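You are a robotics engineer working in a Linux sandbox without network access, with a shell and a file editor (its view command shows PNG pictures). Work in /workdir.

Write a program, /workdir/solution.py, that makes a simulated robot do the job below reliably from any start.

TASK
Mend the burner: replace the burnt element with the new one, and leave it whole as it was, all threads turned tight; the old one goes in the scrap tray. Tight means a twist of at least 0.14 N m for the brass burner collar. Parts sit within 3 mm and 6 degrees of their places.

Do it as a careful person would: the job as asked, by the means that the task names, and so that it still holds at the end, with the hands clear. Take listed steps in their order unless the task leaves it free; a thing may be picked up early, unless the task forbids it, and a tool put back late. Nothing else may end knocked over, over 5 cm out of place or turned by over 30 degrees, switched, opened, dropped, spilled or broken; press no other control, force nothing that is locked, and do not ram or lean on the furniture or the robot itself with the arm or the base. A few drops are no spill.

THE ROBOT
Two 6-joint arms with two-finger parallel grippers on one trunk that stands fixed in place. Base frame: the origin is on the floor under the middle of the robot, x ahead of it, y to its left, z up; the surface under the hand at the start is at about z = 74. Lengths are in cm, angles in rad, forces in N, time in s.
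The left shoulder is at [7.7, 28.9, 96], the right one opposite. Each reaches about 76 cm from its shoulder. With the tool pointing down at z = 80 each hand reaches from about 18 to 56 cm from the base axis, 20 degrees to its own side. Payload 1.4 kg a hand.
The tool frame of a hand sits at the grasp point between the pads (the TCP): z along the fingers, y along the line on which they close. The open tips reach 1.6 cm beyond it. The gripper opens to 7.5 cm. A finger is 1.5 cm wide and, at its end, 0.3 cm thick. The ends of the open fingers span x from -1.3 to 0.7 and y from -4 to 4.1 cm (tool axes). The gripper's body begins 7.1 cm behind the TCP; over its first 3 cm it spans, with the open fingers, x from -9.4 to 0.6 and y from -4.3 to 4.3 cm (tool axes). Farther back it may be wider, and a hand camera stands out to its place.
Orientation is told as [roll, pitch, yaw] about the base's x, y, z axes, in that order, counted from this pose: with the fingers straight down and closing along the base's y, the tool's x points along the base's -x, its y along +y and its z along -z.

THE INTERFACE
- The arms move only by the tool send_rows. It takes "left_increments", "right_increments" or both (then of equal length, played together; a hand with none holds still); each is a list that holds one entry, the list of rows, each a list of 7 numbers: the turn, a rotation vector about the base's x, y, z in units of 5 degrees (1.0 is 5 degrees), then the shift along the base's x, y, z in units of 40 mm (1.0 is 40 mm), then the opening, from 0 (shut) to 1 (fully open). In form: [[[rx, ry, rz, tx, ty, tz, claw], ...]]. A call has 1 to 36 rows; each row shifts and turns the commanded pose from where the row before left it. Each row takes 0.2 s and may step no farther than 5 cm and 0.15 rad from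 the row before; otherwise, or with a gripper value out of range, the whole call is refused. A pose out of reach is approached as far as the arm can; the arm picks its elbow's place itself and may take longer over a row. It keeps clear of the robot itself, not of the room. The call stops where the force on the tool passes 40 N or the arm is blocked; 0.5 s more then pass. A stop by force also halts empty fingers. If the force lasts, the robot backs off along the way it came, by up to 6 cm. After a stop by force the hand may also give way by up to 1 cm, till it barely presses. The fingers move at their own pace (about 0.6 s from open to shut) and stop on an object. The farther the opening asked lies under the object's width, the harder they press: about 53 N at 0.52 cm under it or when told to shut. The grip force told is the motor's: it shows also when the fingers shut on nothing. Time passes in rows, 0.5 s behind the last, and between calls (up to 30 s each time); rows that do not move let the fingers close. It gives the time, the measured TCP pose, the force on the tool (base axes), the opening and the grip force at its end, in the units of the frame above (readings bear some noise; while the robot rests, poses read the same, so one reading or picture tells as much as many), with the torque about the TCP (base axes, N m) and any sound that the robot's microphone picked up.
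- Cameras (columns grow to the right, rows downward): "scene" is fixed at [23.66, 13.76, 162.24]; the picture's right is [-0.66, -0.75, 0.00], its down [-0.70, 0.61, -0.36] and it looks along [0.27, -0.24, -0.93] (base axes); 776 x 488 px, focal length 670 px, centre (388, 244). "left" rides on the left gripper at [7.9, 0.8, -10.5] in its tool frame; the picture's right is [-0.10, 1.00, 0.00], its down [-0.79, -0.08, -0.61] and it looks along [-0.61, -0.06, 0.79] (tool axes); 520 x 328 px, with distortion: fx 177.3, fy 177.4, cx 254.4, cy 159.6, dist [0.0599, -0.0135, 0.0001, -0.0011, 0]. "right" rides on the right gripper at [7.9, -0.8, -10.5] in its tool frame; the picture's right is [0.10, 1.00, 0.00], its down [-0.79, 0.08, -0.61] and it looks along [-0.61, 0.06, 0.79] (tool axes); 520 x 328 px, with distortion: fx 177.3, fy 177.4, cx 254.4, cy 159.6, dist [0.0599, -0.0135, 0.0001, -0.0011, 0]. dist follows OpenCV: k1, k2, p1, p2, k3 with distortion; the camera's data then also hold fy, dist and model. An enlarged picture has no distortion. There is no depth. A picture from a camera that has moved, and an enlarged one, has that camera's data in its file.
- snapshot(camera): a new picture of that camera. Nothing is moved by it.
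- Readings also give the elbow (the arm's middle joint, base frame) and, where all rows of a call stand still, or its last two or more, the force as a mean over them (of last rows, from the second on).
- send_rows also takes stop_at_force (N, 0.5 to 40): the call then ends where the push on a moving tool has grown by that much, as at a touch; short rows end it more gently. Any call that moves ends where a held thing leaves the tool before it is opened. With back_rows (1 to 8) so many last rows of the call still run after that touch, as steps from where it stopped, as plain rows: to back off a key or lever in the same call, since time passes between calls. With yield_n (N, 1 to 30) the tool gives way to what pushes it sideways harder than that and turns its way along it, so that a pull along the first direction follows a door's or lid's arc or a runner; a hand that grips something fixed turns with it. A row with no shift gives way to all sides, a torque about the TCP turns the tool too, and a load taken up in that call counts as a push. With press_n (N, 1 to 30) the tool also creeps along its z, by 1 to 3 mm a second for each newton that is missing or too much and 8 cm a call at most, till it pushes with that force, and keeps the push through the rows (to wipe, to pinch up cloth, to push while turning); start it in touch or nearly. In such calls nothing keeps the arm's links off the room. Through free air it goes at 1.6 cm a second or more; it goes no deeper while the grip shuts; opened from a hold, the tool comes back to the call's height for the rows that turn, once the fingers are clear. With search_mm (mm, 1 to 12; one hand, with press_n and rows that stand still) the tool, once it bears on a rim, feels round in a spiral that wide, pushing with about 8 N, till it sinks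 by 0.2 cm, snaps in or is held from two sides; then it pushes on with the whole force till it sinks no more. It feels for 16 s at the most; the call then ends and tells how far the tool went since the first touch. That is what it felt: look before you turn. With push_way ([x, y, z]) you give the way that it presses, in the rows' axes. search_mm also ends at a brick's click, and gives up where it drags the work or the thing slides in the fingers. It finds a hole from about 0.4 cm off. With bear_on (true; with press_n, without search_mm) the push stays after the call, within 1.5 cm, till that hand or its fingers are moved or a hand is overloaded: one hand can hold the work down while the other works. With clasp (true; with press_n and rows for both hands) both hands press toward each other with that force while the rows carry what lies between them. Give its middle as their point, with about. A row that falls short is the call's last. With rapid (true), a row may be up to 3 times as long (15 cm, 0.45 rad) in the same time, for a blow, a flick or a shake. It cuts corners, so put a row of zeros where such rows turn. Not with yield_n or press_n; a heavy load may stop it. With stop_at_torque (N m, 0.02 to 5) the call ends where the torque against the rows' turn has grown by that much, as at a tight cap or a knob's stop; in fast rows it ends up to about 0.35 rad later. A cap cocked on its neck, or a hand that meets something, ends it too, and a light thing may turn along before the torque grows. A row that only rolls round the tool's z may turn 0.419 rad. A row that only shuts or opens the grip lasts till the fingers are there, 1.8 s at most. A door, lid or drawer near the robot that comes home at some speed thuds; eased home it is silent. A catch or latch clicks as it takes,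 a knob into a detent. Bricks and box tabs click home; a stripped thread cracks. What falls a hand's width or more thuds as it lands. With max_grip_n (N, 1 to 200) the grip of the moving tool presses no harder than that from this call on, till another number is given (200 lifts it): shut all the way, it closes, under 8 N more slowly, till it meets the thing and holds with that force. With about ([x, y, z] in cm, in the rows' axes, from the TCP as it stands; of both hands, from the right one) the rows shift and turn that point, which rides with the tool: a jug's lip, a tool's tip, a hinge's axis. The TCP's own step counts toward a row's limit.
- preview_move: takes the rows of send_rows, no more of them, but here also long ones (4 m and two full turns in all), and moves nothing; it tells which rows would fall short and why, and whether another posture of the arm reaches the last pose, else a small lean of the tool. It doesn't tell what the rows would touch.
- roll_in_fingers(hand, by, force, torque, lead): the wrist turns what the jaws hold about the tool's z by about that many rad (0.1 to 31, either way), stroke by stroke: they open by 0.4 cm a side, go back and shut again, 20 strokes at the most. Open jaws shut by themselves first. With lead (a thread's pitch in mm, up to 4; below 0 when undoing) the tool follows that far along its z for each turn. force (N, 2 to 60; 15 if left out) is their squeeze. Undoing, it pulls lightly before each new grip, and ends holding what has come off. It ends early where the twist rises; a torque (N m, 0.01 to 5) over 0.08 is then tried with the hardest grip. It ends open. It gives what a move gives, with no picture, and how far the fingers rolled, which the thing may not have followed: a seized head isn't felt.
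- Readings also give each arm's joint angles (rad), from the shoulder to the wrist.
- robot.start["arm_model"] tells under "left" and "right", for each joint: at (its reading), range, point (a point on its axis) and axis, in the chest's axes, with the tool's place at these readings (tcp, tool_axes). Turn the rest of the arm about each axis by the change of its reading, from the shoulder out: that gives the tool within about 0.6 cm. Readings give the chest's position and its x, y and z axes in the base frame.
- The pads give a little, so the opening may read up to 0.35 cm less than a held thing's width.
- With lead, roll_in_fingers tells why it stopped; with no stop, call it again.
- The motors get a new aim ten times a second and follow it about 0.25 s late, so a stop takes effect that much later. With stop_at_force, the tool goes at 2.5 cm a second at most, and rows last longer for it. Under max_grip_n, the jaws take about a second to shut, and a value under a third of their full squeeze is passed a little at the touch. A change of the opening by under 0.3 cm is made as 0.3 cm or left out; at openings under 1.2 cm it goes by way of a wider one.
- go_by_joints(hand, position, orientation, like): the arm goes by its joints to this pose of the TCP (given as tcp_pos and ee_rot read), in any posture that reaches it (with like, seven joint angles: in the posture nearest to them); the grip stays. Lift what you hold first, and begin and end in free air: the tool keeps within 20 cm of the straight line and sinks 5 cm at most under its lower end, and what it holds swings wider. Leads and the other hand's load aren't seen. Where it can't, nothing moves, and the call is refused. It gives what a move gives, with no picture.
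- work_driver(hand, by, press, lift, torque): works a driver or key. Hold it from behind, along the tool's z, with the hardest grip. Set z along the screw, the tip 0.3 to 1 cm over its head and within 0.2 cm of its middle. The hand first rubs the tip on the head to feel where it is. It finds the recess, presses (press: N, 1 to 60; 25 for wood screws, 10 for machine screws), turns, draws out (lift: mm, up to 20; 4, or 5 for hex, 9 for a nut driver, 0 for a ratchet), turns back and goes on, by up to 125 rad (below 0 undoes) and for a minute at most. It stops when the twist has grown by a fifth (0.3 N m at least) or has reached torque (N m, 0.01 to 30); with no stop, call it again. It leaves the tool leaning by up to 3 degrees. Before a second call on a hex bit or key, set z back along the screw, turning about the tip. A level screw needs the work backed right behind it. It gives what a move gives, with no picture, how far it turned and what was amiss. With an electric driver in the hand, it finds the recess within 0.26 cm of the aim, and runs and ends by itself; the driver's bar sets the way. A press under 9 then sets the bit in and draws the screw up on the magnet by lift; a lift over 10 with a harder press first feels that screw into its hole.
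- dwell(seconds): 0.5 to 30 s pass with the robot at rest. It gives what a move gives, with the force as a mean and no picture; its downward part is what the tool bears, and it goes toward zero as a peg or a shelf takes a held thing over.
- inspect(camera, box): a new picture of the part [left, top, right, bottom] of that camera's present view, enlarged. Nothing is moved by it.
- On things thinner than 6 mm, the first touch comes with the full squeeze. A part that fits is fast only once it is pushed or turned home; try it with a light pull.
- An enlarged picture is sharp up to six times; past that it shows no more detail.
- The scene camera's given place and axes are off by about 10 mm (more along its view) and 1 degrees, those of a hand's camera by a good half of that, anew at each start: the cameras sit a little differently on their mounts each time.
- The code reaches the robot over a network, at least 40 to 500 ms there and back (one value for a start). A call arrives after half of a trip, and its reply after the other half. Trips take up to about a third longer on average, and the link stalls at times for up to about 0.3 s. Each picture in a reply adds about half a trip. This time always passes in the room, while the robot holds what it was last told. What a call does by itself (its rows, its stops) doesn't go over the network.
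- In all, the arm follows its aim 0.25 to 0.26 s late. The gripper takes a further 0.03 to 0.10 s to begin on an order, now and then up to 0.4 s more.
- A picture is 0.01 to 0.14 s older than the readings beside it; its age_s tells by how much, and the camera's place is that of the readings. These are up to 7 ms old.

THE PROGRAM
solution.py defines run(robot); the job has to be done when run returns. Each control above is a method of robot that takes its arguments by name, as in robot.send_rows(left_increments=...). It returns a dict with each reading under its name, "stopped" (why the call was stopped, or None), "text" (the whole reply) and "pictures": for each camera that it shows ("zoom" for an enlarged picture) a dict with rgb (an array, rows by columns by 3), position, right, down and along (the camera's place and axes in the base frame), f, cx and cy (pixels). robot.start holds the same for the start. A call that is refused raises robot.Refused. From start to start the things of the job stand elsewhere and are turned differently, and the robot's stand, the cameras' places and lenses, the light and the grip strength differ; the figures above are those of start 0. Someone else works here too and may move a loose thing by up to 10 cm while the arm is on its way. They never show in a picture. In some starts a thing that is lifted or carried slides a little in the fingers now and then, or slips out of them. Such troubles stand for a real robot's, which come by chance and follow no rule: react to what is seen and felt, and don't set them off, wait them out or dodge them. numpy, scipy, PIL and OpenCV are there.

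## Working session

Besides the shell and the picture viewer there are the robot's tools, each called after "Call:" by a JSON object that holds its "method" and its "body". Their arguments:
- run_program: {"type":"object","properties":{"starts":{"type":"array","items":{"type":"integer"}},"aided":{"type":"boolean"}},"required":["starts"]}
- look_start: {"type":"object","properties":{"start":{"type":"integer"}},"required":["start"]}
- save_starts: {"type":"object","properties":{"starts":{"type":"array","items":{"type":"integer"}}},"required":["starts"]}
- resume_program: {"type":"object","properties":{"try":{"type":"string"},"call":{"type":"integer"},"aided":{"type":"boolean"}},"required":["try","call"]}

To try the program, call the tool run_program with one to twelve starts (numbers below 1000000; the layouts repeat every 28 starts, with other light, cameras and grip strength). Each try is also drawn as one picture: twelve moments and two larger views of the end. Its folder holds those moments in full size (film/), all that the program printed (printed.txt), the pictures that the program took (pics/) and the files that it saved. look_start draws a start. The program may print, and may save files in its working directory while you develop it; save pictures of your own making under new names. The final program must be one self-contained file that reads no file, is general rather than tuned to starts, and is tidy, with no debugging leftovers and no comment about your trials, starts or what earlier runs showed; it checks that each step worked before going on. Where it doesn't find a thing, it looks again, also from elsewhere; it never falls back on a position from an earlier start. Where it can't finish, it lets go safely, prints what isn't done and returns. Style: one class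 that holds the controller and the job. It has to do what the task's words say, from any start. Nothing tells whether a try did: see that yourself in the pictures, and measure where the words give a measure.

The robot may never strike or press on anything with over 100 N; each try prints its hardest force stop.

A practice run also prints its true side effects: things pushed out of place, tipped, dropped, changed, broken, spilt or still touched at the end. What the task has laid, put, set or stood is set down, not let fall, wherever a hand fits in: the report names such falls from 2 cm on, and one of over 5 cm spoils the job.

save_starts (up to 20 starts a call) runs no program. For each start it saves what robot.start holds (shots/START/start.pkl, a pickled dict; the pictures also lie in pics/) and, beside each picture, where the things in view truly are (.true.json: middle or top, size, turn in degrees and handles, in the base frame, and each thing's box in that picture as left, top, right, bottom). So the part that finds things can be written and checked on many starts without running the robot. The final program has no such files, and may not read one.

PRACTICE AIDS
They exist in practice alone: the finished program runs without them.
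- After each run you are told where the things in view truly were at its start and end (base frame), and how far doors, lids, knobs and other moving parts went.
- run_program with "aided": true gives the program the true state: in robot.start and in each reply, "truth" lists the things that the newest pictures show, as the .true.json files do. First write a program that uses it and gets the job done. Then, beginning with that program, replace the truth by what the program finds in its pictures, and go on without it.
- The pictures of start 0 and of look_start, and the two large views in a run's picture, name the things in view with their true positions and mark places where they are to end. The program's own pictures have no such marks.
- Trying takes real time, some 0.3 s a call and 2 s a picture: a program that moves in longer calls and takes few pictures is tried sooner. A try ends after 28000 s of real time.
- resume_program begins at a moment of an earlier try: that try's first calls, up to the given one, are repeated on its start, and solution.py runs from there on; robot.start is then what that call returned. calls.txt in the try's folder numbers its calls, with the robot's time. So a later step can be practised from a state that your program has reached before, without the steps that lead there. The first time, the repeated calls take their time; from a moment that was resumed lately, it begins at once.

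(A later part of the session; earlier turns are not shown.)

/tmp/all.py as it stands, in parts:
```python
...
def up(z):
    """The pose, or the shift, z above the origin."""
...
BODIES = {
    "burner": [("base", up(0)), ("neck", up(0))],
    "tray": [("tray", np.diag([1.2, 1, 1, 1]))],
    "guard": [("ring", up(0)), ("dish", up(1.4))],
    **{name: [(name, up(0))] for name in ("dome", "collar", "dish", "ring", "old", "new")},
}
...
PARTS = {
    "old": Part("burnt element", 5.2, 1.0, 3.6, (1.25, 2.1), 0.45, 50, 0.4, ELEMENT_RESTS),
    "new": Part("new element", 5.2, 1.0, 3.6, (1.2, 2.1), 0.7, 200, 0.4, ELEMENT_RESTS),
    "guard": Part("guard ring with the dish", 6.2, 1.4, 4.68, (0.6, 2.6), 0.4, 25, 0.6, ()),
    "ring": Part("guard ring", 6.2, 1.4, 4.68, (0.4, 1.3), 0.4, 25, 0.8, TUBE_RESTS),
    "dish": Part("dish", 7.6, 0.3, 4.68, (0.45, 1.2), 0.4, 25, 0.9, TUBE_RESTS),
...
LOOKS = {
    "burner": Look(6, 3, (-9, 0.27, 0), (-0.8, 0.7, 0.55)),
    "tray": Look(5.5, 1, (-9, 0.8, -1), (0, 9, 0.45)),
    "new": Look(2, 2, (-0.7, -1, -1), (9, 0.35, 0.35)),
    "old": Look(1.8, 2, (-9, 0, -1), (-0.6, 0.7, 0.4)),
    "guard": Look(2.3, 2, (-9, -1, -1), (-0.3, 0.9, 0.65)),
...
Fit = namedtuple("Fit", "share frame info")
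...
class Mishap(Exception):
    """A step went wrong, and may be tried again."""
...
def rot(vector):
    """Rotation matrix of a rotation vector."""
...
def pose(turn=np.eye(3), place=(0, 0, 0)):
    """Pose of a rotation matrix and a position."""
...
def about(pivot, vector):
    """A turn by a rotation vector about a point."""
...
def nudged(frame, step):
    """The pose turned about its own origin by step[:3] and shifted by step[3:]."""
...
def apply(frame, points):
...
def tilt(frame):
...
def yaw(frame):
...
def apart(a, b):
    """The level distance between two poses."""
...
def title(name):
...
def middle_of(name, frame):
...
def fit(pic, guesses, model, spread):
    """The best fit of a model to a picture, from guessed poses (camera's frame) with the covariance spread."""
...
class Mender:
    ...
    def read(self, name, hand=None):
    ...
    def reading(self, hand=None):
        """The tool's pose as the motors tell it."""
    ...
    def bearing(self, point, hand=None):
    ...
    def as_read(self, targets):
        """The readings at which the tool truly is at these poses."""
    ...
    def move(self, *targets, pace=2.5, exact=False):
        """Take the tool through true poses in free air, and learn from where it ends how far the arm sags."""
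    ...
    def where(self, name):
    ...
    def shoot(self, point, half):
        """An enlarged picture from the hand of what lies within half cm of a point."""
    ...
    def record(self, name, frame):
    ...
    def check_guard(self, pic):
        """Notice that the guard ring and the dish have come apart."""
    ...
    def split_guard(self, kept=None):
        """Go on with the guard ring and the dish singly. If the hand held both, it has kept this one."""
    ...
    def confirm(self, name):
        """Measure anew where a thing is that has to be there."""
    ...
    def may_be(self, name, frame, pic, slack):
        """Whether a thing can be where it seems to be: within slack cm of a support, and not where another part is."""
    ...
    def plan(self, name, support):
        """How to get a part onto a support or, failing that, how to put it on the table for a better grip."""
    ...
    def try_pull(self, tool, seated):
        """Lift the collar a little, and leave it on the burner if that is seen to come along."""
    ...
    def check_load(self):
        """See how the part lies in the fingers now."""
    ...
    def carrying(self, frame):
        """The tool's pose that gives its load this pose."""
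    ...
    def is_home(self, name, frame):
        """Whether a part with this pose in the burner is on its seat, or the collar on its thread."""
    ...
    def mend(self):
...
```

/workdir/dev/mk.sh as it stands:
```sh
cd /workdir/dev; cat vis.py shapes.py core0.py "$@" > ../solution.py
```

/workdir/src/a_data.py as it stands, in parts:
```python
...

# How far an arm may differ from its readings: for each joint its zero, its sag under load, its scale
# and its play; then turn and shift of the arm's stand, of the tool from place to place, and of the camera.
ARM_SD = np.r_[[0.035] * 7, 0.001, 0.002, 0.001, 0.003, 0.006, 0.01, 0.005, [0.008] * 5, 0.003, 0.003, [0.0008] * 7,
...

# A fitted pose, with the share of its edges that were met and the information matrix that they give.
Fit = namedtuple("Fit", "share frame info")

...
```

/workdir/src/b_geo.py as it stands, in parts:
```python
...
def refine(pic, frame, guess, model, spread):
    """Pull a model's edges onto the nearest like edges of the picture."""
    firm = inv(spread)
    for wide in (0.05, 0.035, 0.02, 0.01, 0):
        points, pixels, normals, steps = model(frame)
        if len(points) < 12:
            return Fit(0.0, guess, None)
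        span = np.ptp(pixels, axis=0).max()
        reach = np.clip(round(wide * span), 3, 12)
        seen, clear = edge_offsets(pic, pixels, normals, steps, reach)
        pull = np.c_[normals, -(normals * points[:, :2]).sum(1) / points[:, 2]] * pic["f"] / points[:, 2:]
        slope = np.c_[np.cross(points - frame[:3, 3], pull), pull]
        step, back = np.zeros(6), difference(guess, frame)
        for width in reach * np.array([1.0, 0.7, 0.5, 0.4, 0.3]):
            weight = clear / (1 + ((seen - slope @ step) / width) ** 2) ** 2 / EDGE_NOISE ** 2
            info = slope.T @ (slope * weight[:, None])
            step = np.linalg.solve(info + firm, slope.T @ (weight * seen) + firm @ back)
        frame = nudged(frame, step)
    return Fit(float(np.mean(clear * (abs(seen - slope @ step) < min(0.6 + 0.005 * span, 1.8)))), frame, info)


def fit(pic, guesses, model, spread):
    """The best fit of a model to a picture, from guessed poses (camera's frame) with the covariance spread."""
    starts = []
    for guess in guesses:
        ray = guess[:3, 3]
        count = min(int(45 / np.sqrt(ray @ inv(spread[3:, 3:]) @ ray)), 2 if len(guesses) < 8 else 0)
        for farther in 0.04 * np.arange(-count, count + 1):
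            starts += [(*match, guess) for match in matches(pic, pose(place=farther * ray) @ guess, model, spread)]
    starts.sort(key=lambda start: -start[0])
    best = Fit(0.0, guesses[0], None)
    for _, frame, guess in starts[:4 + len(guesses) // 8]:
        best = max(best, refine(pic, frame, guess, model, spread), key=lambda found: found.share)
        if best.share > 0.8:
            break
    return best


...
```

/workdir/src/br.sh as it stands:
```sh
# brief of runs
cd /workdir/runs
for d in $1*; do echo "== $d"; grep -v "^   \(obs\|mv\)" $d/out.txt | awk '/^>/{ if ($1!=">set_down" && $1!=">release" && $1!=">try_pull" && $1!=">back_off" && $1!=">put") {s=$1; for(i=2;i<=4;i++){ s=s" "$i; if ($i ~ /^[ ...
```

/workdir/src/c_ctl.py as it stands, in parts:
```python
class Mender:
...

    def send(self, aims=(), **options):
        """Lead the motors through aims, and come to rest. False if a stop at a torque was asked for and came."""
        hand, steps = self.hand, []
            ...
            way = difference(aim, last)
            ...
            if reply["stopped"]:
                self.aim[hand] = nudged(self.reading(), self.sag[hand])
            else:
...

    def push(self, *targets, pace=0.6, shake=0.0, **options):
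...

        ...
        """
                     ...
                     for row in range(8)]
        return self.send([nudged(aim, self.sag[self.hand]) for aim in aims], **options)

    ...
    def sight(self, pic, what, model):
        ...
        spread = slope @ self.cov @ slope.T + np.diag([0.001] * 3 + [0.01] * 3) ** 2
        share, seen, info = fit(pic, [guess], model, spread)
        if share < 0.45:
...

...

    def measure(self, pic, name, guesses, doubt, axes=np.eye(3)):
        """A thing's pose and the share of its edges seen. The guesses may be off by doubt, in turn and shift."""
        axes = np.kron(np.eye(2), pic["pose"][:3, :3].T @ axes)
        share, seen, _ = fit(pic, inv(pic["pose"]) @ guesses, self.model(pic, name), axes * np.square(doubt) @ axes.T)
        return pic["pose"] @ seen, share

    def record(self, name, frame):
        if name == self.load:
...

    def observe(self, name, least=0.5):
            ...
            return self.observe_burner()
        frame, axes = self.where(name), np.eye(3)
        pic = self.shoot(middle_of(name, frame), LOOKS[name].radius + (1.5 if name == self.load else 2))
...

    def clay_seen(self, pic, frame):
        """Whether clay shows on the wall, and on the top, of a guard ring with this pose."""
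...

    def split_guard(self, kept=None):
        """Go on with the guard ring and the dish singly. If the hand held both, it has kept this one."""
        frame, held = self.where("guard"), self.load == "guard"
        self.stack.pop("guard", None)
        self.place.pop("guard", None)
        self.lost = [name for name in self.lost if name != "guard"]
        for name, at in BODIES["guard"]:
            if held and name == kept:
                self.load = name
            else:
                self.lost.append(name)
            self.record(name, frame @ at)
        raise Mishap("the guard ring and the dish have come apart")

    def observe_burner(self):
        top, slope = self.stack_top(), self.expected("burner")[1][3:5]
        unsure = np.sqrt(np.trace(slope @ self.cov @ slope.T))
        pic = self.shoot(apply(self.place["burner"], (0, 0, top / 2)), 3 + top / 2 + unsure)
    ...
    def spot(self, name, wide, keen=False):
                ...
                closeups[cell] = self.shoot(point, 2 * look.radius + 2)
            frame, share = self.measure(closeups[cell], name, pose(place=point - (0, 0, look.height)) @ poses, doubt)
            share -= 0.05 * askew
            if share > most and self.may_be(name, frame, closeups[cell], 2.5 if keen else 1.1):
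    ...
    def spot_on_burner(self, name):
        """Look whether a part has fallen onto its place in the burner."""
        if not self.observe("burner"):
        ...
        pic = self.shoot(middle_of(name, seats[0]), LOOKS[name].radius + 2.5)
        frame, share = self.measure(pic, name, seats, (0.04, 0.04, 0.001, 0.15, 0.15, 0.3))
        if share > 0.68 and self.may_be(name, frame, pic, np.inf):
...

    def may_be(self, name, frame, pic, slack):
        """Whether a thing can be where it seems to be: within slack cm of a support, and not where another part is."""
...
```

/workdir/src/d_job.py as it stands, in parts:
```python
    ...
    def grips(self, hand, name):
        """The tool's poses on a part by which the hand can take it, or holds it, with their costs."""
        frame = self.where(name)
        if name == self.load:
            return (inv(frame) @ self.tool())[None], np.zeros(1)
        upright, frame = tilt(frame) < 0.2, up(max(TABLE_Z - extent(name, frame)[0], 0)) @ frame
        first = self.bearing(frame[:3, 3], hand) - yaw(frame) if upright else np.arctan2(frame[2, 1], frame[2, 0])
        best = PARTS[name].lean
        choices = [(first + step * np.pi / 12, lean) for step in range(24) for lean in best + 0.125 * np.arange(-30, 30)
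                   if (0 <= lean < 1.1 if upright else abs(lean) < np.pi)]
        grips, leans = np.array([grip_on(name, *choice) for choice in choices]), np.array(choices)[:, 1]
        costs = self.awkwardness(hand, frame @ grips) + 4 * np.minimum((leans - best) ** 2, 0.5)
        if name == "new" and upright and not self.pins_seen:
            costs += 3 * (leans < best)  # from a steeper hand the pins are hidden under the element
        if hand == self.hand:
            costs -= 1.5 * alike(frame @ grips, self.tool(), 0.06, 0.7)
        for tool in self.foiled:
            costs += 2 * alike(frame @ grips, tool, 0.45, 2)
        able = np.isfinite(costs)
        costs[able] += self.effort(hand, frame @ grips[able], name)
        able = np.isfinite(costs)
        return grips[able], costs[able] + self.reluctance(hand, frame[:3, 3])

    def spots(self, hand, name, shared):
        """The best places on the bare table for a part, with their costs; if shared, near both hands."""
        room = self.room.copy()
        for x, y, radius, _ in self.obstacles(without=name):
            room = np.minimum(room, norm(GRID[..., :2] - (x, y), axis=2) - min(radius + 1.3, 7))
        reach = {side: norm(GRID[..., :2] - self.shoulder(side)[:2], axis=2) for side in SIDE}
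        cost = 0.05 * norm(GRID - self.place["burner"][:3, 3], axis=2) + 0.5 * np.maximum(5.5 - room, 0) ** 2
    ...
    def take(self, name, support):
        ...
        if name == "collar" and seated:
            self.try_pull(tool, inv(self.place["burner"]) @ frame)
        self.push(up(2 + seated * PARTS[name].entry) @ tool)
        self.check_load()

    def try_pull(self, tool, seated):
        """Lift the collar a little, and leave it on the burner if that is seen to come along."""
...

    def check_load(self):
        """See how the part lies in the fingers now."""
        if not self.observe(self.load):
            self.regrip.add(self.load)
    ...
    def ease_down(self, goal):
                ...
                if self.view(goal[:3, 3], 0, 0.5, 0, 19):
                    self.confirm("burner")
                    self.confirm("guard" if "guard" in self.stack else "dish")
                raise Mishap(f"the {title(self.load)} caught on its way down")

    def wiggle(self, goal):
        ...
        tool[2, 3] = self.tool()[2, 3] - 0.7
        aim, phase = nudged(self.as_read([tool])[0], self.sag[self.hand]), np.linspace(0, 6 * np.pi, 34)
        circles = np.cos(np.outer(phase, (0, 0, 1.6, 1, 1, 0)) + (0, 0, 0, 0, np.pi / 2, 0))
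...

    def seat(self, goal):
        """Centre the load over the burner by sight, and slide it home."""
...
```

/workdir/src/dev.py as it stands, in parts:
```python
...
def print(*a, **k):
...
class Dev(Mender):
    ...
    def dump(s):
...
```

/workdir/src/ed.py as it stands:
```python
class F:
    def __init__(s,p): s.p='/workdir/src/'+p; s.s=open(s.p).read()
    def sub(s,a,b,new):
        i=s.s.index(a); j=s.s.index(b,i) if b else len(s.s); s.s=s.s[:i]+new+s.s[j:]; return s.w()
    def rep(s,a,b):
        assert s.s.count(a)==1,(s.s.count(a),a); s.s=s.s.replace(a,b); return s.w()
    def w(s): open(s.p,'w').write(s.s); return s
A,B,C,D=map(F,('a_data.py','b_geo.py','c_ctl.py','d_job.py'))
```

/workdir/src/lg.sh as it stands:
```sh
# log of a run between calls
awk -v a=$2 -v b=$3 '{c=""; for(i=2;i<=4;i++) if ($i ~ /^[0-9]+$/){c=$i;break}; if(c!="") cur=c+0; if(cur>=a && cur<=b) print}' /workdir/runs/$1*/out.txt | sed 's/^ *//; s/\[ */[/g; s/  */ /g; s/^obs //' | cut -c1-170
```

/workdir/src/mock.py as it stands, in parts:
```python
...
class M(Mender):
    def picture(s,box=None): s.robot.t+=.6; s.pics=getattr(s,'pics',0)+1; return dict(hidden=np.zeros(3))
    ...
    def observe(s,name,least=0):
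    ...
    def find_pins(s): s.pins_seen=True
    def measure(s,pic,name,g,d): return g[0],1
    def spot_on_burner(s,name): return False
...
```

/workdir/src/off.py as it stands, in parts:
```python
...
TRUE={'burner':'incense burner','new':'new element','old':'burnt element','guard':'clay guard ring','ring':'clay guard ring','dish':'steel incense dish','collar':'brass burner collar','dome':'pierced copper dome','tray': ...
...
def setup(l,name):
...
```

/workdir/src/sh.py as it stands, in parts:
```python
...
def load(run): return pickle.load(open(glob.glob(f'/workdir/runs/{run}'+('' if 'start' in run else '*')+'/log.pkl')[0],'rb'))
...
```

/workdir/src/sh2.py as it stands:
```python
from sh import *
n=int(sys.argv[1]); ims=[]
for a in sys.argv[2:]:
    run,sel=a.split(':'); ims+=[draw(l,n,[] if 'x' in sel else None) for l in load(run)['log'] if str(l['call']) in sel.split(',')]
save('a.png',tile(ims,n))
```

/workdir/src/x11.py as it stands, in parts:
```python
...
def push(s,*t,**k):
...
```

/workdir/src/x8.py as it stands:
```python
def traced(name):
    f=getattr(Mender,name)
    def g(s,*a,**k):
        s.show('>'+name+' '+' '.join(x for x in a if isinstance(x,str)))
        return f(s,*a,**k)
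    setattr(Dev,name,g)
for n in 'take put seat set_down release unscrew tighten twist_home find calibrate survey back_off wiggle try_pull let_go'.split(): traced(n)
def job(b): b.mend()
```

```bash
cd /workdir/src && sh lg.sh 035_start56 193 210 | cut -c1-140; echo; sh lg.sh 035_start62 208 229 | cut -c1-170; python sh2.py 3 035_start56:198,202,209 035_start62:216,221,228
```

```text
mv 194 [47. -7.4 84.8] miss [0.09 0.02 0.27] 0.014 sag [0.19 0.14 -0.08] [0.2, -0.1, -1.3]
195 old H 0.76 [47.64 -7.07 81.92] t1.0 y60 true [48.9, -8.6, 83.0] t1 y-121 err [-1.24 1.55 0.12]
>put tray 195 395.1 r [46.99 -7.45 84.8 ] F [0.2, -0.1, -1.3] M [-0.01, -0.03, 0.0] op 3.42 52.7
mv 196 [58.2 9. 84.7] miss [0.31 0.23 0.87] 0.024 sag [0.19 0.14 -0.08] [-5.4, -5.6, -1.6]
mv 197 [58.6 9.2 79.9] miss [-0.06 -0.01 -0.09] 0.003 sag [0.34 0.25 0.35] [1.6, 1.4, -0.1]
198 old H 0.78 [59.27 9.44 76.83] t18.9 y47 true [61.1, 7.6, 77.9] t0 y-134 err [-1.47 1.97 0.07]
199 tray 0.90 [58.73 9.62 74. ] t0.0 y46 true [60.3, 7.6, 75.1] t0 y-135 err [-1.57 2.02 0. ]
mv 200 [57.8 8.9 81.3] miss [-0.01 0.04 0.45] 0.003 sag [0.32 0.25 0.33] [-0.9, -0.5, -1.0]
mv 201 [57.8 9.1 79.9] miss [-0.06 -0.1 -0.23] 0.009 sag [0.32 0.26 0.44] [-2.6, -0.8, -0.2]
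202 old H 0.78 [58.21 9.44 76.85] t22.7 y61 true [60.2, 7.6, 78.0] t4 y-120 err [-1.58 2.05 -0.04]
203 tray 0.80 [58.73 9.69 74. ] t0.0 y46 true [60.3, 7.6, 75.1] t0 y-135 err [-1.57 2.09 0. ]
>set_down 203 406.6 r [57.83 9.07 79.9 ] F [-2.6, -0.8, -0.2] M [0.01, 0.02, 0.02] op 3.42 53.4
mv 204 [57.8 9.2 78.6] miss [-0.07 -0.13 -0.22] 0.005 sag [0.31 0.23 0.38] [0.3, -0.4, 0.1]
mv 205 ~ [58.1 9.3 77.5] miss [-0.33 -0.2 -0.84] 0.021 sag [0.29 0.2 0.33] [-3.1, -2.5, 1.2]
>release tray 205 413.4 r [58.09 9.25 77.5 ] F [-3.1, -2.5, 1.2] M [0.02, 0.01, 0.04] op 3.42 52.4
mv 206 [58.2 9.4 77.5] miss [-0.12 -0.1 -0.14] 0.013 sag [0.29 0.2 0.33] [-0.5, -1.4, 0.6]
mv 208 [58.2 9.3 81.1] miss [-0.04 0.01 -0.18] 0.006 sag [0.29 0.2 0.33] [-2.8, -2.1, -0.2]
209 old 0.31 FAIL [58.53 9.6 74.45] t21.8 y61 true [60.6, 7.8, 75.6] t1 y-120 err [-1.68 2.02 -0.03]
Trying again: the burnt element is not where it was.
>back_off 209 418.1 r [58.22 9.26 81.09] F [-2.8, -2.1, -0.2] M [0.08, -0.02, -0.01] op 5.63 0.1
mv 210 [58.5 9.4 87.5] miss [-0.24 -0.11 -0.39] 0.011 sag [0.28 0.21 0.28] [-0.1, -0.3, -0.2]
>find old 210 421.4 r [58.45 9.36 87.48] F [-0.1, -0.3, -0.2] M [0.0, -0.05, 0.0] op 5.63 0.1

mv 208 ~ [39.8 -9.9 84. ] miss [-0.1 0.07 -0.04] 0.008 sag [0.04 -0.13 -0.16] [0.3, 0.7, 0.1]
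209 burner 0.92 [39.58 -9.16 74. ] t0.1 y34 true [39.7, -9.9, 77.1] t0 y-57 err [-0.12 0.74 0. ]
210 new H 0.67 [39.77 -9.33 81.22] t0.4 y123 true [39.9, -10.1, 82.5] t0 y123 err [-0.14 0.76 -0.08]
mv 211 ~ [39.7 -9.7 83.5] miss [0.02 -0.03 -0.07] 0.005 sag [-0.05 -0.06 -0.19] [-1.1, -0.1, -1.4]
212 burner 0.92 [39.58 -9.16 74. ] t0.1 y34 true [39.7, -9.9, 77.1] t0 y-57 err [-0.12 0.74 0. ]
213 new H 0.67 [39.56 -9.14 80.72] t0.2 y124 true [39.7, -9.9, 82.0] t0 y124 err [-0.14 0.76 -0.08]
mv 214 ~ [39.7 -9.6 81.9] miss [-0.01 -0.1 -0.47] 0.004 sag [-0.03 -0.09 -0.25] [-0.2, -0.8, 1.6]
215 burner 0.92 [39.57 -9.14 74. ] t0.1 y34 true [39.7, -9.9, 77.1] t0 y-57 err [-0.12 0.76 0. ]
216 new H 0.87 [40.02 -10.35 79.19] t44.4 y123 true [39.8, -9.9, 80.4] t0 y123 err [0.09 0.38 -0.36]
>wiggle 216 418.6 r [39.71 -9.62 81.95] F [-0.2, -0.8, 1.6] M [-0.08, 0.0, -0.05] op 3.5 49.3
!! 217 None ['right hand out of reach, approached as far as the arm can: row 19 (row 19: joint 6 at its end (1 is at the shoulder); short by 0.3 cm and 0.087 rad)']
Trying again: the hand was stopped (out of reach).
>back_off 217 424.4 r [40.33 -10.26 82.59] F [-1.9, -1.0, 5.9] M [-0.88, -0.27, -0.08] op 3.5 49.8
mv 218 [39.3 -11. 83.9] miss [0.43 -0.01 0.98] 0.034 sag [-0.03 -0.09 -0.25] [1.1, 0.0, -1.1]
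>put burner 218 426.2 r [39.26 -10.96 83.95] F [1.1, 0.0, -1.1] M [0.01, -0.05, 0.02] op 3.5 49.9
mv 219 [27.1 -12.2 91.5] miss [0.55 -0.05 0.64] 0.032 sag [0.07 -0.1 -0.01] [-0.5, -0.3, -1.0]
mv 220 [27.5 -12.4 79.3] miss [0.23 0.15 0.42] 0.027 sag [0.34 -0.12 0.31] [-1.3, -0.9, 0.2]
221 new H 0.43 FAIL [27.87 -14.85 77.88] t90.0 y117 true [27.7, -13.7, 77.8] t52 y131 err [0.08 0.04 0.08]
>set_down 221 433.7 r [27.46 -12.37 79.26] F [-1.3, -0.9, 0.2] M [-0.02, 0.02, -0.03] op 3.49 50.1
mv 222 [27.5 -12.3 78.1] miss [0.22 0.04 0.26] 0.009 sag [0.44 -0.05 0.49] [0.9, 0.1, 0.3]
mv 223 ~ [27.5 -12.1 77. ] miss [0.18 -0.15 -0.29] 0.010 sag [0.49 -0.04 0.54] [0.4, 0.0, 2.5]
mv 224 ~ [27.6 -12.1 76.9] miss [0.08 -0.14 -0.68] 0.013 sag [0.49 -0.04 0.54] [-0.5, 0.2, 4.8]
>release table 224 442.9 r [27.6 -12.08 76.95] F [-0.5, 0.2, 4.8] M [0.03, 0.07, -0.03] op 3.49 49.6
mv 225 [27.5 -12. 77. ] miss [0.06 -0.06 -0.13] 0.007 sag [0.49 -0.04 0.54] [-0.8, -0.2, 1.3]
mv 227 [27.4 -12. 80.6] miss [0.07 -0.06 -0.05] 0.008 sag [0.49 -0.04 0.54] [0.2, 0.2, -0.8]
228 new 0.28 FAIL [28.05 -14.56 75.56] t89.7 y118 true [28.8, -14.5, 75.1] t30 y141 err [-0.85 1.14 0.47]
Trying again: the new element is not where it was.
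>back_off 228 447.4 r [27.4 -12.01 80.56] F [0.2, 0.2, -0.8] M [0.04, -0.03, 0.03] op 5.59 0.1
mv 229 [27.3 -12. 86.5] miss [0.06 -0.01 0.02] 0.003 sag [0.5 -0.06 0.53] [0.7, -0.1, -0.8]
>find new 229 450.6 r [27.34 -12. 86.54] F [0.7, -0.1, -0.8] M [0.02, -0.04, 0.01] op 5.59 0.0
```

View /workdir/view/a.png

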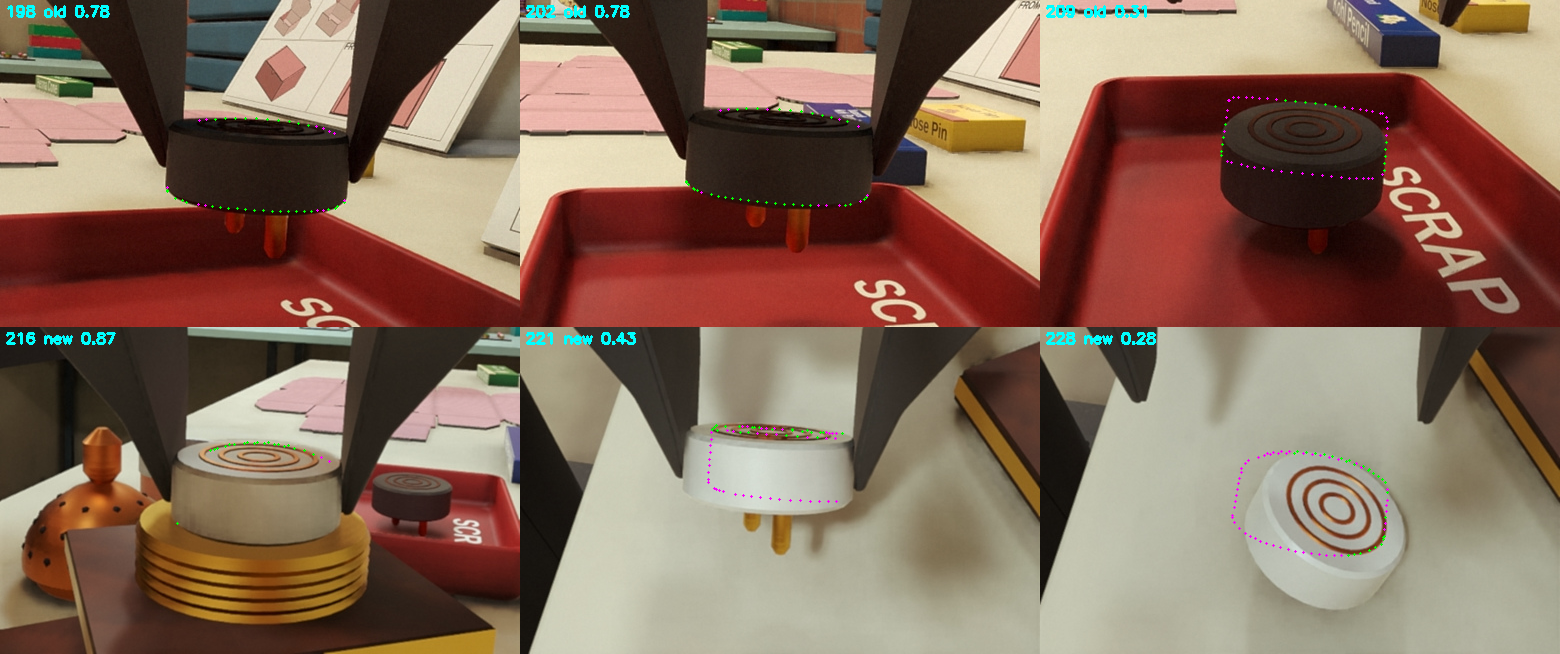

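```bash
cd /workdir/src && python pv.py 9 032_start62:388-433 032_start83:228-275 032_start65:292-335
```

```text
72 171 171
```

View /workdir/view/a.png

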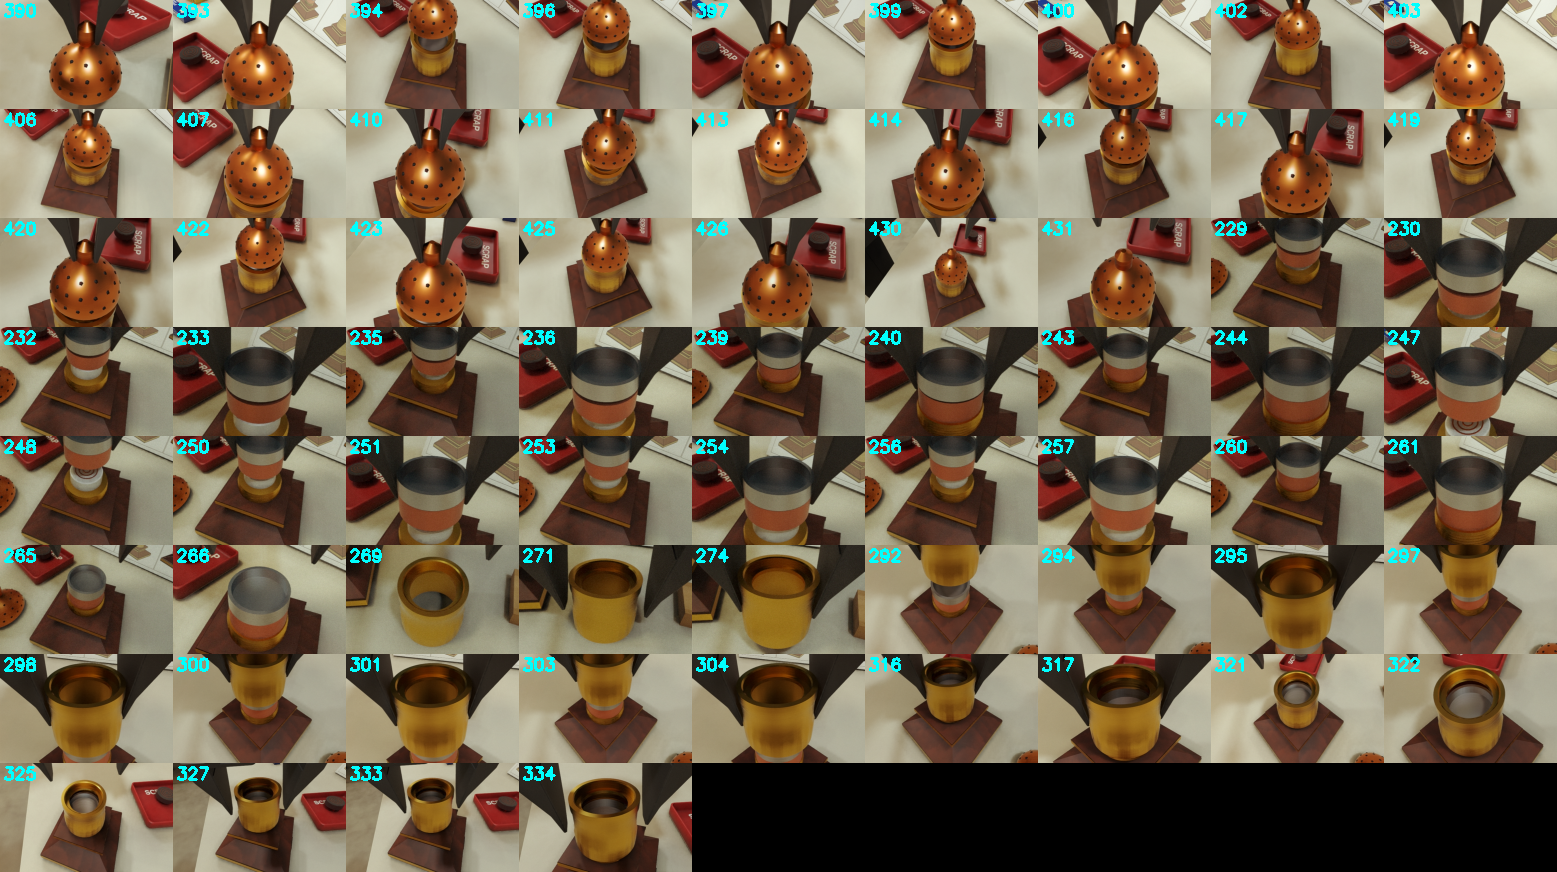

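```bash
cd /workdir/src && cat off.py | cut -c1-260; cat rp.py | cut -c1-260 | head -30
```

```text
from sh import *
import time
open('/tmp/all.py','w').write(''.join(open(f).read() for f in sorted(glob.glob('/workdir/src/[a-k]_*.py'))))
exec(compile(''.join(open(f).read() for f in sorted(glob.glob('/workdir/src/[a-k]_*.py'))),'/tmp/all.py','exec'))
np.set_printoptions(suppress=True,linewidth=200)
TRUE={'burner':'incense burner','new':'new element','old':'burnt element','guard':'clay guard ring','ring':'clay guard ring','dish':'steel incense dish','collar':'brass burner collar','dome':'pierced copper dome','tray':'scrap tray','block':'spares block'}
HALF={'burner':3.1,'new':1.2,'old':1.2,'guard':.85,'ring':.85,'dish':.75,'collar':2.55,'dome':2.9,'tray':1.1,'block':.85}
def marks(pic,model,out):
    pts,px,nr,st=model(out.frame)
    if len(px)<3: return []
    seen,clear=edge_offsets(pic,px,nr,st,3)
    return [dict(pixels=px,ok=(clear>.2)&(abs(seen)<1.2),share=out.share)]
def setup(l,name):
    pic=picture(l); C=pic['pose']; T=l['things']
    group=[name]+(list(l['stack']) if name=='burner' else [])
    bodies=BODIES[name]+[b for n in group[1:] for b in placed(BODIES[n],l['stack'][n])]
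    return pic,solid_edges(pic,bodies,[b for n in T if n not in group for b in placed(BODIES[n],inv(C)@T[n])],.25 if name=='burner' else .2)
def spread_of(pic,doubt):
    axes=np.kron(np.eye(2),pic['pose'][:3,:3]); return axes.T@np.diag(doubt)**2@axes
# replay of the filter on logged pictures
from off import *
import common,functools
cload=functools.cache(load)
class R(Mender):
    def __init__(s,run):
        D=s.D=cload(run); n=int(glob.glob(f'/workdir/runs/{run}*')[0].split('start')[1])
        class Rb: start=dict(common.start(n%28),arm_model=D['arms'],pictures=D['lenses'])
        super().__init__(Rb); s.chest=unpack(D['states'][min(D['states'])])['chest']
    def shoot(s,*a): return dict(picture(s.l),pose=s.camera())
    def walk(s,lo=0,hi=1e9):
        L={l['call']:l for l in s.D['log']}
        for c in sorted(s.D['states']):
            if c<lo or c>hi: continue
            st=s.st=unpack(s.D['states'][c])
            if c==lo: s.__dict__.update(st); s.now=st['lastnow']; continue
            s.hand=st['hand']; b=s.reading(); s.now=st['lastnow']; s.forget(difference(s.reading(),b))
            if c+1 in L: s.l=L[c+1]; yield s.l
```

```bash
cd /workdir/src && cat sh.py | cut -c1-200 | head -20; cat > e1.py <<'E'
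from ed import *
B.rep('''    return Fit(float(np.mean(clear * (abs(seen - slope @ step) < min(0.6 + 0.005 * span, 1.8)))), frame, info)
''','''    met = abs(seen - slope @ step) < min(0.6 + 0.005 * span, 1.8)
    return Fit(float(clear @ met) / max(len(met), 45), frame, info)  # a few edges prove little
''')
E
python e1.py; cat > o8.py <<'E'
# near vs swung share on logged pictures of held parts
from off import *
import pickle
out=[]
for run in sys.argv[2:]:
    for l in load(run)['log']:
        name=l.get('name')
        if name!=l['load'] or not name or not l.get('fits'): continue
        if l['fits'][0]['share']>.77: continue
        pic,model=setup(l,name); F=l['things'][name]; axes=l['tool'][:3,:3]; pads=apply(l['tool'],(0,0,1)); A=np.kron(np.eye(2),pic['pose'][:3,:3].T@axes)
        sw=[about(pads,axes[:,1]*a)@F for a in np.arange(-.9,1,.15)]; r=[]
        for g,d in [([F],(0.04,0.05,0.04,0.15,0.15,0.15)),(sw,(0.1,0.1,0.1,0.6,0.3,0.6))]:
            o=fit(pic,inv(pic['pose'])@g,model,A*np.square(d)@A.T); G=pic['pose']@o.frame
            r+=[o.share,np.degrees(tilt(G)),norm((G-F)[:3,3]),len(model(o.frame)[0])]
        t=l['truth'].get(TRUE[name],{}).get('tilt',-1)
        out.append((run,l['call'],name,t,*r))
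pickle.dump(out,open(sys.argv[1],'wb'))
E
R=$(cd ../runs; ls -d 02[679]_* 031_* 035_*); set -- $R; n=$#; a=$(echo $R | cut -d' ' -f1-$((n/2))); b=$(echo $R | cut -d' ' -f$((n/2+1))-); (OMP_NUM_THREADS=1 python o8.py /tmp/a.pkl $a & OMP_NUM_THREADS=1 python o8.py /tmp/b.pkl $b; wait) 2>&1 | tail -3
python - <<'E'
import pickle,numpy as np
O=pickle.load(open('/tmp/a.pkl','rb'))+pickle.load(open('/tmp/b.pkl','rb')); print(len(O))
for o in O:
    if o[8]>o[4]+.025 or o[4]<.6: print(o[0][:3]+o[0][9:],o[1],o[2],'T%d'%o[3],'near %.2f t%.0f d%.2f n%d | sw %.2f t%.0f d%.2f n%d'%o[4:])
E
```

```text
import pickle,glob,sys,cv2,numpy as np
sys.path.append('/workdir/dev'); from common import save,tile
def load(run): return pickle.load(open(glob.glob(f'/workdir/runs/{run}'+('' if 'start' in run else '*')+'/log.pkl')[0],'rb'))
import zlib
def unpack(b): return pickle.loads(b if b[0]==0x80 else zlib.decompress(b))
def picture(l):
    p=dict(l['pic']); p['rgb']=cv2.imdecode(l['jpg'],1); p['hidden']=cv2.imdecode(l['hidden'],0)>0; p['maps']={}; p['soft']=cv2.GaussianBlur(p['rgb'].astype(np.float32),(0,0),.7); return p
def draw(l,n,fits=None,text=''):
    rgb=cv2.imdecode(l['jpg'],1); z=1560/n/rgb.shape[1]; im=cv2.resize(rgb,None,fx=z,fy=z,interpolation=cv2.INTER_AREA if z<1 else cv2.INTER_CUBIC)
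    fits=l.get('fits',[]) if fits is None else fits; sh=''
    for d in sorted(fits,key=lambda d:-d['share'])[:1]:
        sh='%.2f'%d['share']
        for p,ok in zip(d['pixels'],d['ok']): cv2.circle(im,tuple(int(v) for v in (p+.5)*z),int(z>.55),(0,255,0) if ok else (255,0,255),-1)
    if l['hand']!='scene': im=np.ascontiguousarray(im[::-1,::-1])
    cv2.putText(im,'%d %s %s %s'%(l['call'],l.get('name',l['tag'][:10]),sh,text),(5,16),0,.5,(0,255,255),2); return im
if __name__=='__main__':
    run,sel=sys.argv[1:3]; n=int(sys.argv[3]) if len(sys.argv)>3 else 4
    L=load(run)['log']
    if '-' in sel: a,b=map(int,sel.split('-')); L=[l for l in L if a<=l['call']<=b]
    elif sel[0].isdigit(): L=[l for l in L if str(l['call']) in sel.split(',')]
148
0270 396 dome T0 near 0.69 t1 d0.06 n96 | sw 0.75 t20 d0.37 n51
02710 178 new T0 near 0.76 t0 d0.06 n178 | sw 0.82 t37 d0.48 n55
02710 367 dome T0 near 0.68 t1 d0.27 n96 | sw 0.75 t2 d0.36 n99
02711 371 dome T1 near 0.77 t1 d0.02 n99 | sw 0.80 t0 d0.02 n98
02712 316 new T1 near 0.64 t0 d0.03 n131 | sw 0.72 t22 d0.22 n60
0277 163 old T1 near 0.66 t0 d0.01 n184 | sw 0.74 t60 d1.71 n44
0277 169 old T0 near 0.69 t0 d0.01 n184 | sw 0.71 t0 d0.04 n181
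0278 207 new T1 near 0.63 t0 d0.03 n173 | sw 0.72 t41 d1.66 n48
0278 220 new T1 near 0.51 t0 d0.10 n171 | sw 0.40 t32 d1.14 n35
02913 375 dome T1 near 0.74 t0 d0.00 n94 | sw 0.81 t1 d0.02 n95
02917 199 new T1 near 0.75 t0 d0.02 n195 | sw 0.80 t38 d0.50 n60
02917 202 new T0 near 0.75 t0 d0.01 n186 | sw 0.78 t38 d0.48 n61
02917 205 new T1 near 0.77 t0 d0.02 n185 | sw 0.81 t38 d0.48 n57
02919 368 dome T1 near 0.76 t1 d0.02 n98 | sw 0.80 t1 d0.04 n99
02921 169 old T1 near 0.59 t0 d0.02 n185 | sw 0.59 t0 d0.02 n185
02921 197 new T1 near 0.75 t0 d0.03 n191 | sw 0.77 t38 d0.51 n61
02925 263 old T1 near 0.63 t0 d0.01 n178 | sw 0.69 t50 d0.93 n47
02925 477 dome T0 near 0.75 t1 d0.03 n97 | sw 0.77 t1 d0.02 n99
0297 161 old T0 near 0.68 t0 d0.01 n188 | sw 0.81 t58 d1.81 n44
0297 398 dome T1 near 0.75 t1 d0.01 n96 | sw 0.80 t16 d0.13 n53
0298 236 new T0 near 0.57 t0 d0.06 n178 | sw 0.51 t29 d0.90 n38
03120 270 ring T1 near 0.63 t1 d0.10 n143 | sw 0.66 t2 d0.15 n144
03120 321 old T0 near 0.56 t0 d0.00 n187 | sw 0.72 t62 d1.05 n45
03120 324 old T0 near 0.55 t0 d0.00 n186 | sw 0.67 t62 d1.06 n45
03120 626 dish T1 near 0.58 t1 d0.11 n104 | sw 0.57 t1 d0.14 n107
03122 360 guard T0 near 0.74 t0 d0.02 n128 | sw 0.83 t1 d0.10 n127
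03122 363 guard T0 near 0.74 t0 d0.02 n129 | sw 0.88 t1 d0.16 n126
03124 372 guard T1 near 0.76 t1 d0.10 n121 | sw 0.85 t1 d0.17 n119
03124 452 collar T4 near 0.69 t1 d0.09 n177 | sw 0.86 t4 d0.06 n178
03556 198 old T0 near 0.67 t0 d0.01 n96 | sw 0.83 t19 d0.17 n44
03562 221 new T52 near 0.30 t88 d0.08 n59 | sw 0.45 t79 d0.73 n66
03565 213 new T0 near 0.74 t0 d0.02 n168 | sw 0.81 t32 d0.26 n56
03565 217 new T0 near 0.70 t1 d0.00 n166 | sw 0.75 t32 d0.27 n56
03583 172 old T1 near 0.58 t1 d0.04 n186 | sw 0.57 t1 d0.04 n186
03583 393 dome T0 near 0.72 t1 d0.04 n94 | sw 0.75 t17 d0.26 n56
```

```bash
cd /workdir/src && cat > e1.py <<'E'
from ed import *
A.rep('''# A fitted pose, with the share of its edges that were met and the information matrix that they give.
Fit = namedtuple("Fit", "share frame info")''','''# A fitted pose, with the share and the number of its edge points that were met, and their information matrix.
Fit = namedtuple("Fit", "frame share count info", defaults=(0.0, 0.0, None))''')
A.rep('''
# How far an arm may differ from its readings''','''
# What makes up for the collar's weight on an arm that reaches along x: a turn and a shift.
COLLAR_SAG = np.array([(0, -0.012, 0), (0.23, 0, 0.42)])

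# How far an arm may differ from its readings''')
B.rep("return Fit(0.0, guess, None)","return Fit(guess)")
B.rep("best = Fit(0.0, guesses[0], None)","best = Fit(guesses[0])")
B.rep('''    met = abs(seen - slope @ step) < min(0.6 + 0.005 * span, 1.8)
    return Fit(float(clear @ met) / max(len(met), 45), frame, info)  # a few edges prove little
''','''    count = clear @ (abs(seen - slope @ step) < min(0.6 + 0.005 * span, 1.8))
    return Fit(frame, count / max(len(clear), 45), count, info)  # a few edges prove little
''')
C.rep('''    def send(self, aims=(), **options):''','''    def slack(self):
        """How far the aim has to lie beyond the pose wanted: by the sag learnt, and by that under the heavy collar."""
        loaded = COLLAR_SAG @ rot([0, 0, -self.bearing(self.read("tcp_pos"))])
        return self.sag[self.hand] + loaded.ravel() * (self.load == "collar")

    def send(self, aims=(), **options):''')
C.rep("nudged(self.reading(), self.sag[hand])","nudged(self.reading(), self.slack())")
C.rep("[nudged(aim, self.sag[self.hand]) for aim in aims]","[nudged(aim, self.slack()) for aim in aims]")
D.rep("nudged(self.as_read([tool])[0], self.sag[self.hand])","nudged(self.as_read([tool])[0], self.slack())")
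C.rep("share, seen, info = fit(pic, [guess], model, spread)","seen, share, _, info = fit(pic, [guess], model, spread)")
C.sub('    def measure(','    def record(','''    def measure(self, pic, name, guesses, doubt, axes=np.eye(3)):
        """The best fit of a thing to a picture. The guesses may be off by doubt, in turn and shift."""
        axes = np.kron(np.eye(2), pic["pose"][:3, :3].T @ axes)
        seen = fit(pic, inv(pic["pose"]) @ guesses, self.model(pic, name), axes * np.square(doubt) @ axes.T)
        return seen._replace(frame=pic["pose"] @ seen.frame)

''')
C.sub('        frame, axes = self.where(name), np.eye(3)','    def clay_seen','''        frame = self.where(name)
        pic = self.shoot(middle_of(name, frame), LOOKS[name].radius + (1.5 if name == self.load else 2))
        if name == self.load:
            seen = self.measure_load(pic)
        elif name in self.stack:
            seen = self.measure(pic, name, [frame], (0.03, 0.03, 0.001, 0.08, 0.08, 0.4))
        elif tilt(frame) < 0.1:
            seen = self.measure(pic, name, [frame], (0.02, 0.02, 0.1, 1, 1, 0.3))
        else:
            seen = self.measure(pic, name, [frame], (0.08, 0.08, 0.1, 1, 1, 0.7))
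        if seen.share > least:
            self.record(name, seen.frame)
        if name == "guard" and name not in self.lost and (seen.share > least or name not in self.place):
            self.check_guard(pic)
        return seen.share > least

    def measure_load(self, pic):
        """Fit the load where it was in the fingers or, if that explains the picture better, swung between them."""
        frame, tool = self.where(self.load), self.tool()
        near = self.measure(pic, self.load, [frame], (0.04, 0.05, 0.04, 0.15, 0.15, 0.15), tool[:3, :3])
        if near.share > 0.72:
            return near
        guesses = [about(apply(tool, (0, 0, 1)), tool[:3, 1] * angle) @ frame for angle in np.arange(-0.9, 1, 0.15)]
        swung = self.measure(pic, self.load, guesses, (0.1, 0.1, 0.1, 0.6, 0.3, 0.6), tool[:3, :3])
        return swung if swung.share > max(near.share, 0.5) + 0.05 and swung.count > near.count else near

''')
C.sub('    def split_guard(','    def observe_burner','''    def split_guard(self, kept=None):
        """Go on with the guard ring and the dish singly. The kept one has stayed where both were."""
        frame, held = self.where("guard"), self.load == "guard"
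        if "guard" in self.stack and kept == "ring":
            self.stack["ring"] = self.stack["guard"]
        self.stack.pop("guard", None)
        self.place.pop("guard", None)
        self.lost = [name for name in self.lost if name != "guard"]
        for name, at in BODIES["guard"][::-1]:
            if held and name == kept:
                self.load = name
            elif not name == kept == "ring":
                self.lost.append(name)
            self.record(name, frame @ at)
        raise Mishap("the guard ring and the dish have come apart")

''')
C.rep('''            frame, share = self.measure(closeups[cell], name, pose(place=point - (0, 0, look.height)) @ poses, doubt)
''','''            guesses = pose(place=point - (0, 0, look.height)) @ poses
            frame, share, *_ = self.measure(closeups[cell], name, guesses, doubt)
''')
C.sub('        frame, share = self.measure(pic, name, seats','    def may_be','''        for doubt in ((0.04, 0.04, 0.001, 0.15, 0.15, 0.3), (0.15, 0.15, 0.001, 0.9, 0.9, 0.4)):
            seen = self.measure(pic, name, seats, doubt)
            if seen.share > 0.62 and self.may_be(name, seen.frame, pic, np.inf):
                del self.place[name]
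                self.stack[name] = inv(self.place["burner"]) @ seen.frame
                return True
        return False

''')
C.rep('"""Look whether a part has fallen onto its place in the burner."""','"""Look whether a part lies on or near its place in the burner."""')
D.rep('''            self.try_pull(tool, inv(self.place["burner"]) @ frame)
        self.push(up(2 + seated * PARTS[name].entry) @ tool)
''','''            self.draw_off(tool, inv(self.place["burner"]) @ frame)
        else:
            self.push(up(2 + seated * PARTS[name].entry) @ tool)
''')
D.sub('    def try_pull(','    def check_load','''    def draw_off(self, tool, seated):
        """Lift the collar a little and, if the burner stays behind, on upward with its bore clear of the dish."""
        self.push(up(1.5) @ tool, shake=0.5)
        pic = self.shoot(apply(self.place["burner"], (0, 0, 3)), 7)
        seen = self.measure(pic, "burner", [self.place["burner"]], (0.05, 0.05, 0.05, 0.4, 0.4, 0.6))
        burner = seen.frame if seen.share > 0.5 else self.place["burner"]
        self.observe("collar")
        if (inv(burner) @ self.where("collar"))[2, 3] < seated[2, 3] + 0.5:
            self.load, self.stack["collar"], self.thread = None, seated, "on"
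            self.push(tool)
            raise Mishap("the collar is not free yet")
        centred = self.carrying(pose(rot([0, 0, yaw(self.where("collar"))]), apply(burner, (0, 0, seated[2, 3]))))
        self.move(up(1.5) @ centred, exact=True)
        self.push(up(PARTS["collar"].entry + 2.8) @ centred)

''')
D.rep("if not self.observe(self.load):","if not self.observe(self.load, least=0.45):")
D.rep('''    def seat(self, goal):''','''    def seen_in_burner(self):
        """Measure the load's pose in the burner. One that has swung in the fingers needs a new plan."""
        self.confirm("burner")
        self.check_load()
        if tilt(self.where(self.load)) > 0.2:
            raise Mishap(f"the {title(self.load)} has swung in the fingers")
        return inv(self.place["burner"]) @ self.where(self.load)

    def seat(self, goal):''')
D.rep('''            self.confirm("burner")
            self.check_load()
            if apart(self.where(name), self.place["burner"] @ goal) < tolerance:
''','''            if apart(self.seen_in_burner(), goal) < tolerance:
''')
D.rep('''            self.confirm("burner")
            self.observe(name)
            if self.is_home(name, inv(self.place["burner"]) @ self.where(name)):
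''','''            if self.is_home(name, self.seen_in_burner()):
''')
E
python e1.py; sed -i 's/try_pull/draw_off/' x8.py x11.py br.sh; sed -i 's/def measure(s,pic,name,g,d): return g\[0\],1/def measure(s,pic,name,g,d): return Fit(g[0],1,100)\n    def slack(s): return s.sag[s.hand]/' mock.py; awk 'length>120{print FILENAME": "FNR": "length}' [a-k]_*.py; python mock.py 3 | cut -c1-200; cat x11.py | cut -c1-200
```

```text
The burner is mended.
3 t725 calls 239 pics 128 cpu 6 {} dome>r (30,-7) l0.35 h0.1 | scr r l0.25 -1.2..1.2 | collar>r (26,2) l0.25 h0.3 | guard>r (36,-24) l0.40 h0.1 | old>r t l0.45 h-0.3 | new>r b l0.70 h0.1
LIMIT=1300
import random
seen=Counter(); _push=Dev.push
def push(s,*t,**k):
    if s.load and getattr(s,'fresh_grip',0):
        s.fresh_grip=0; key=(s.load,apart(s.tool(),s.place['burner'])<3); seen[key]+=1
        if seen[key]==1:
            g=random.Random(int(s.now['clock']*10)); h=g.uniform(.8,2+PARTS[s.load].entry*key[1]); T=s.tool(); print('DROP',s.calls,key,round(h,1))
            _push(s,up(h)@T); n=s.load; s.load=None
            s.claw[s.hand]=min(1,(s.read('opening')+.8)/7.5); _push(s,up(h+.3)@T); _push(s,up(h+3)@T); s.load=n; s.claw[s.hand]=0; s.check_hold(True)
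    return _push(s,*t,**k)
Dev.push=push
_f=Mender.fingers
def fingers(s,w,*a): _f(s,w,*a); s.fresh_grip=w==0
Dev.fingers=fingers
def job(b): b.mend()
```

```bash
cd /workdir/src && cat mk.sh; (sed '$d' x8.py; cat <<'E'
def job(b):
    for n in('collar','dome'): del b.stack[n]; b.lost.append(n)
    b.whole=False; b.thread='off'
    b.mend()
E
) > x12.py && sh mk.sh x12.py
```

```text
cd /workdir/src; cat [a-k]_*.py dev.py "$@" > ../solution.py; python -m py_compile ../solution.py
```

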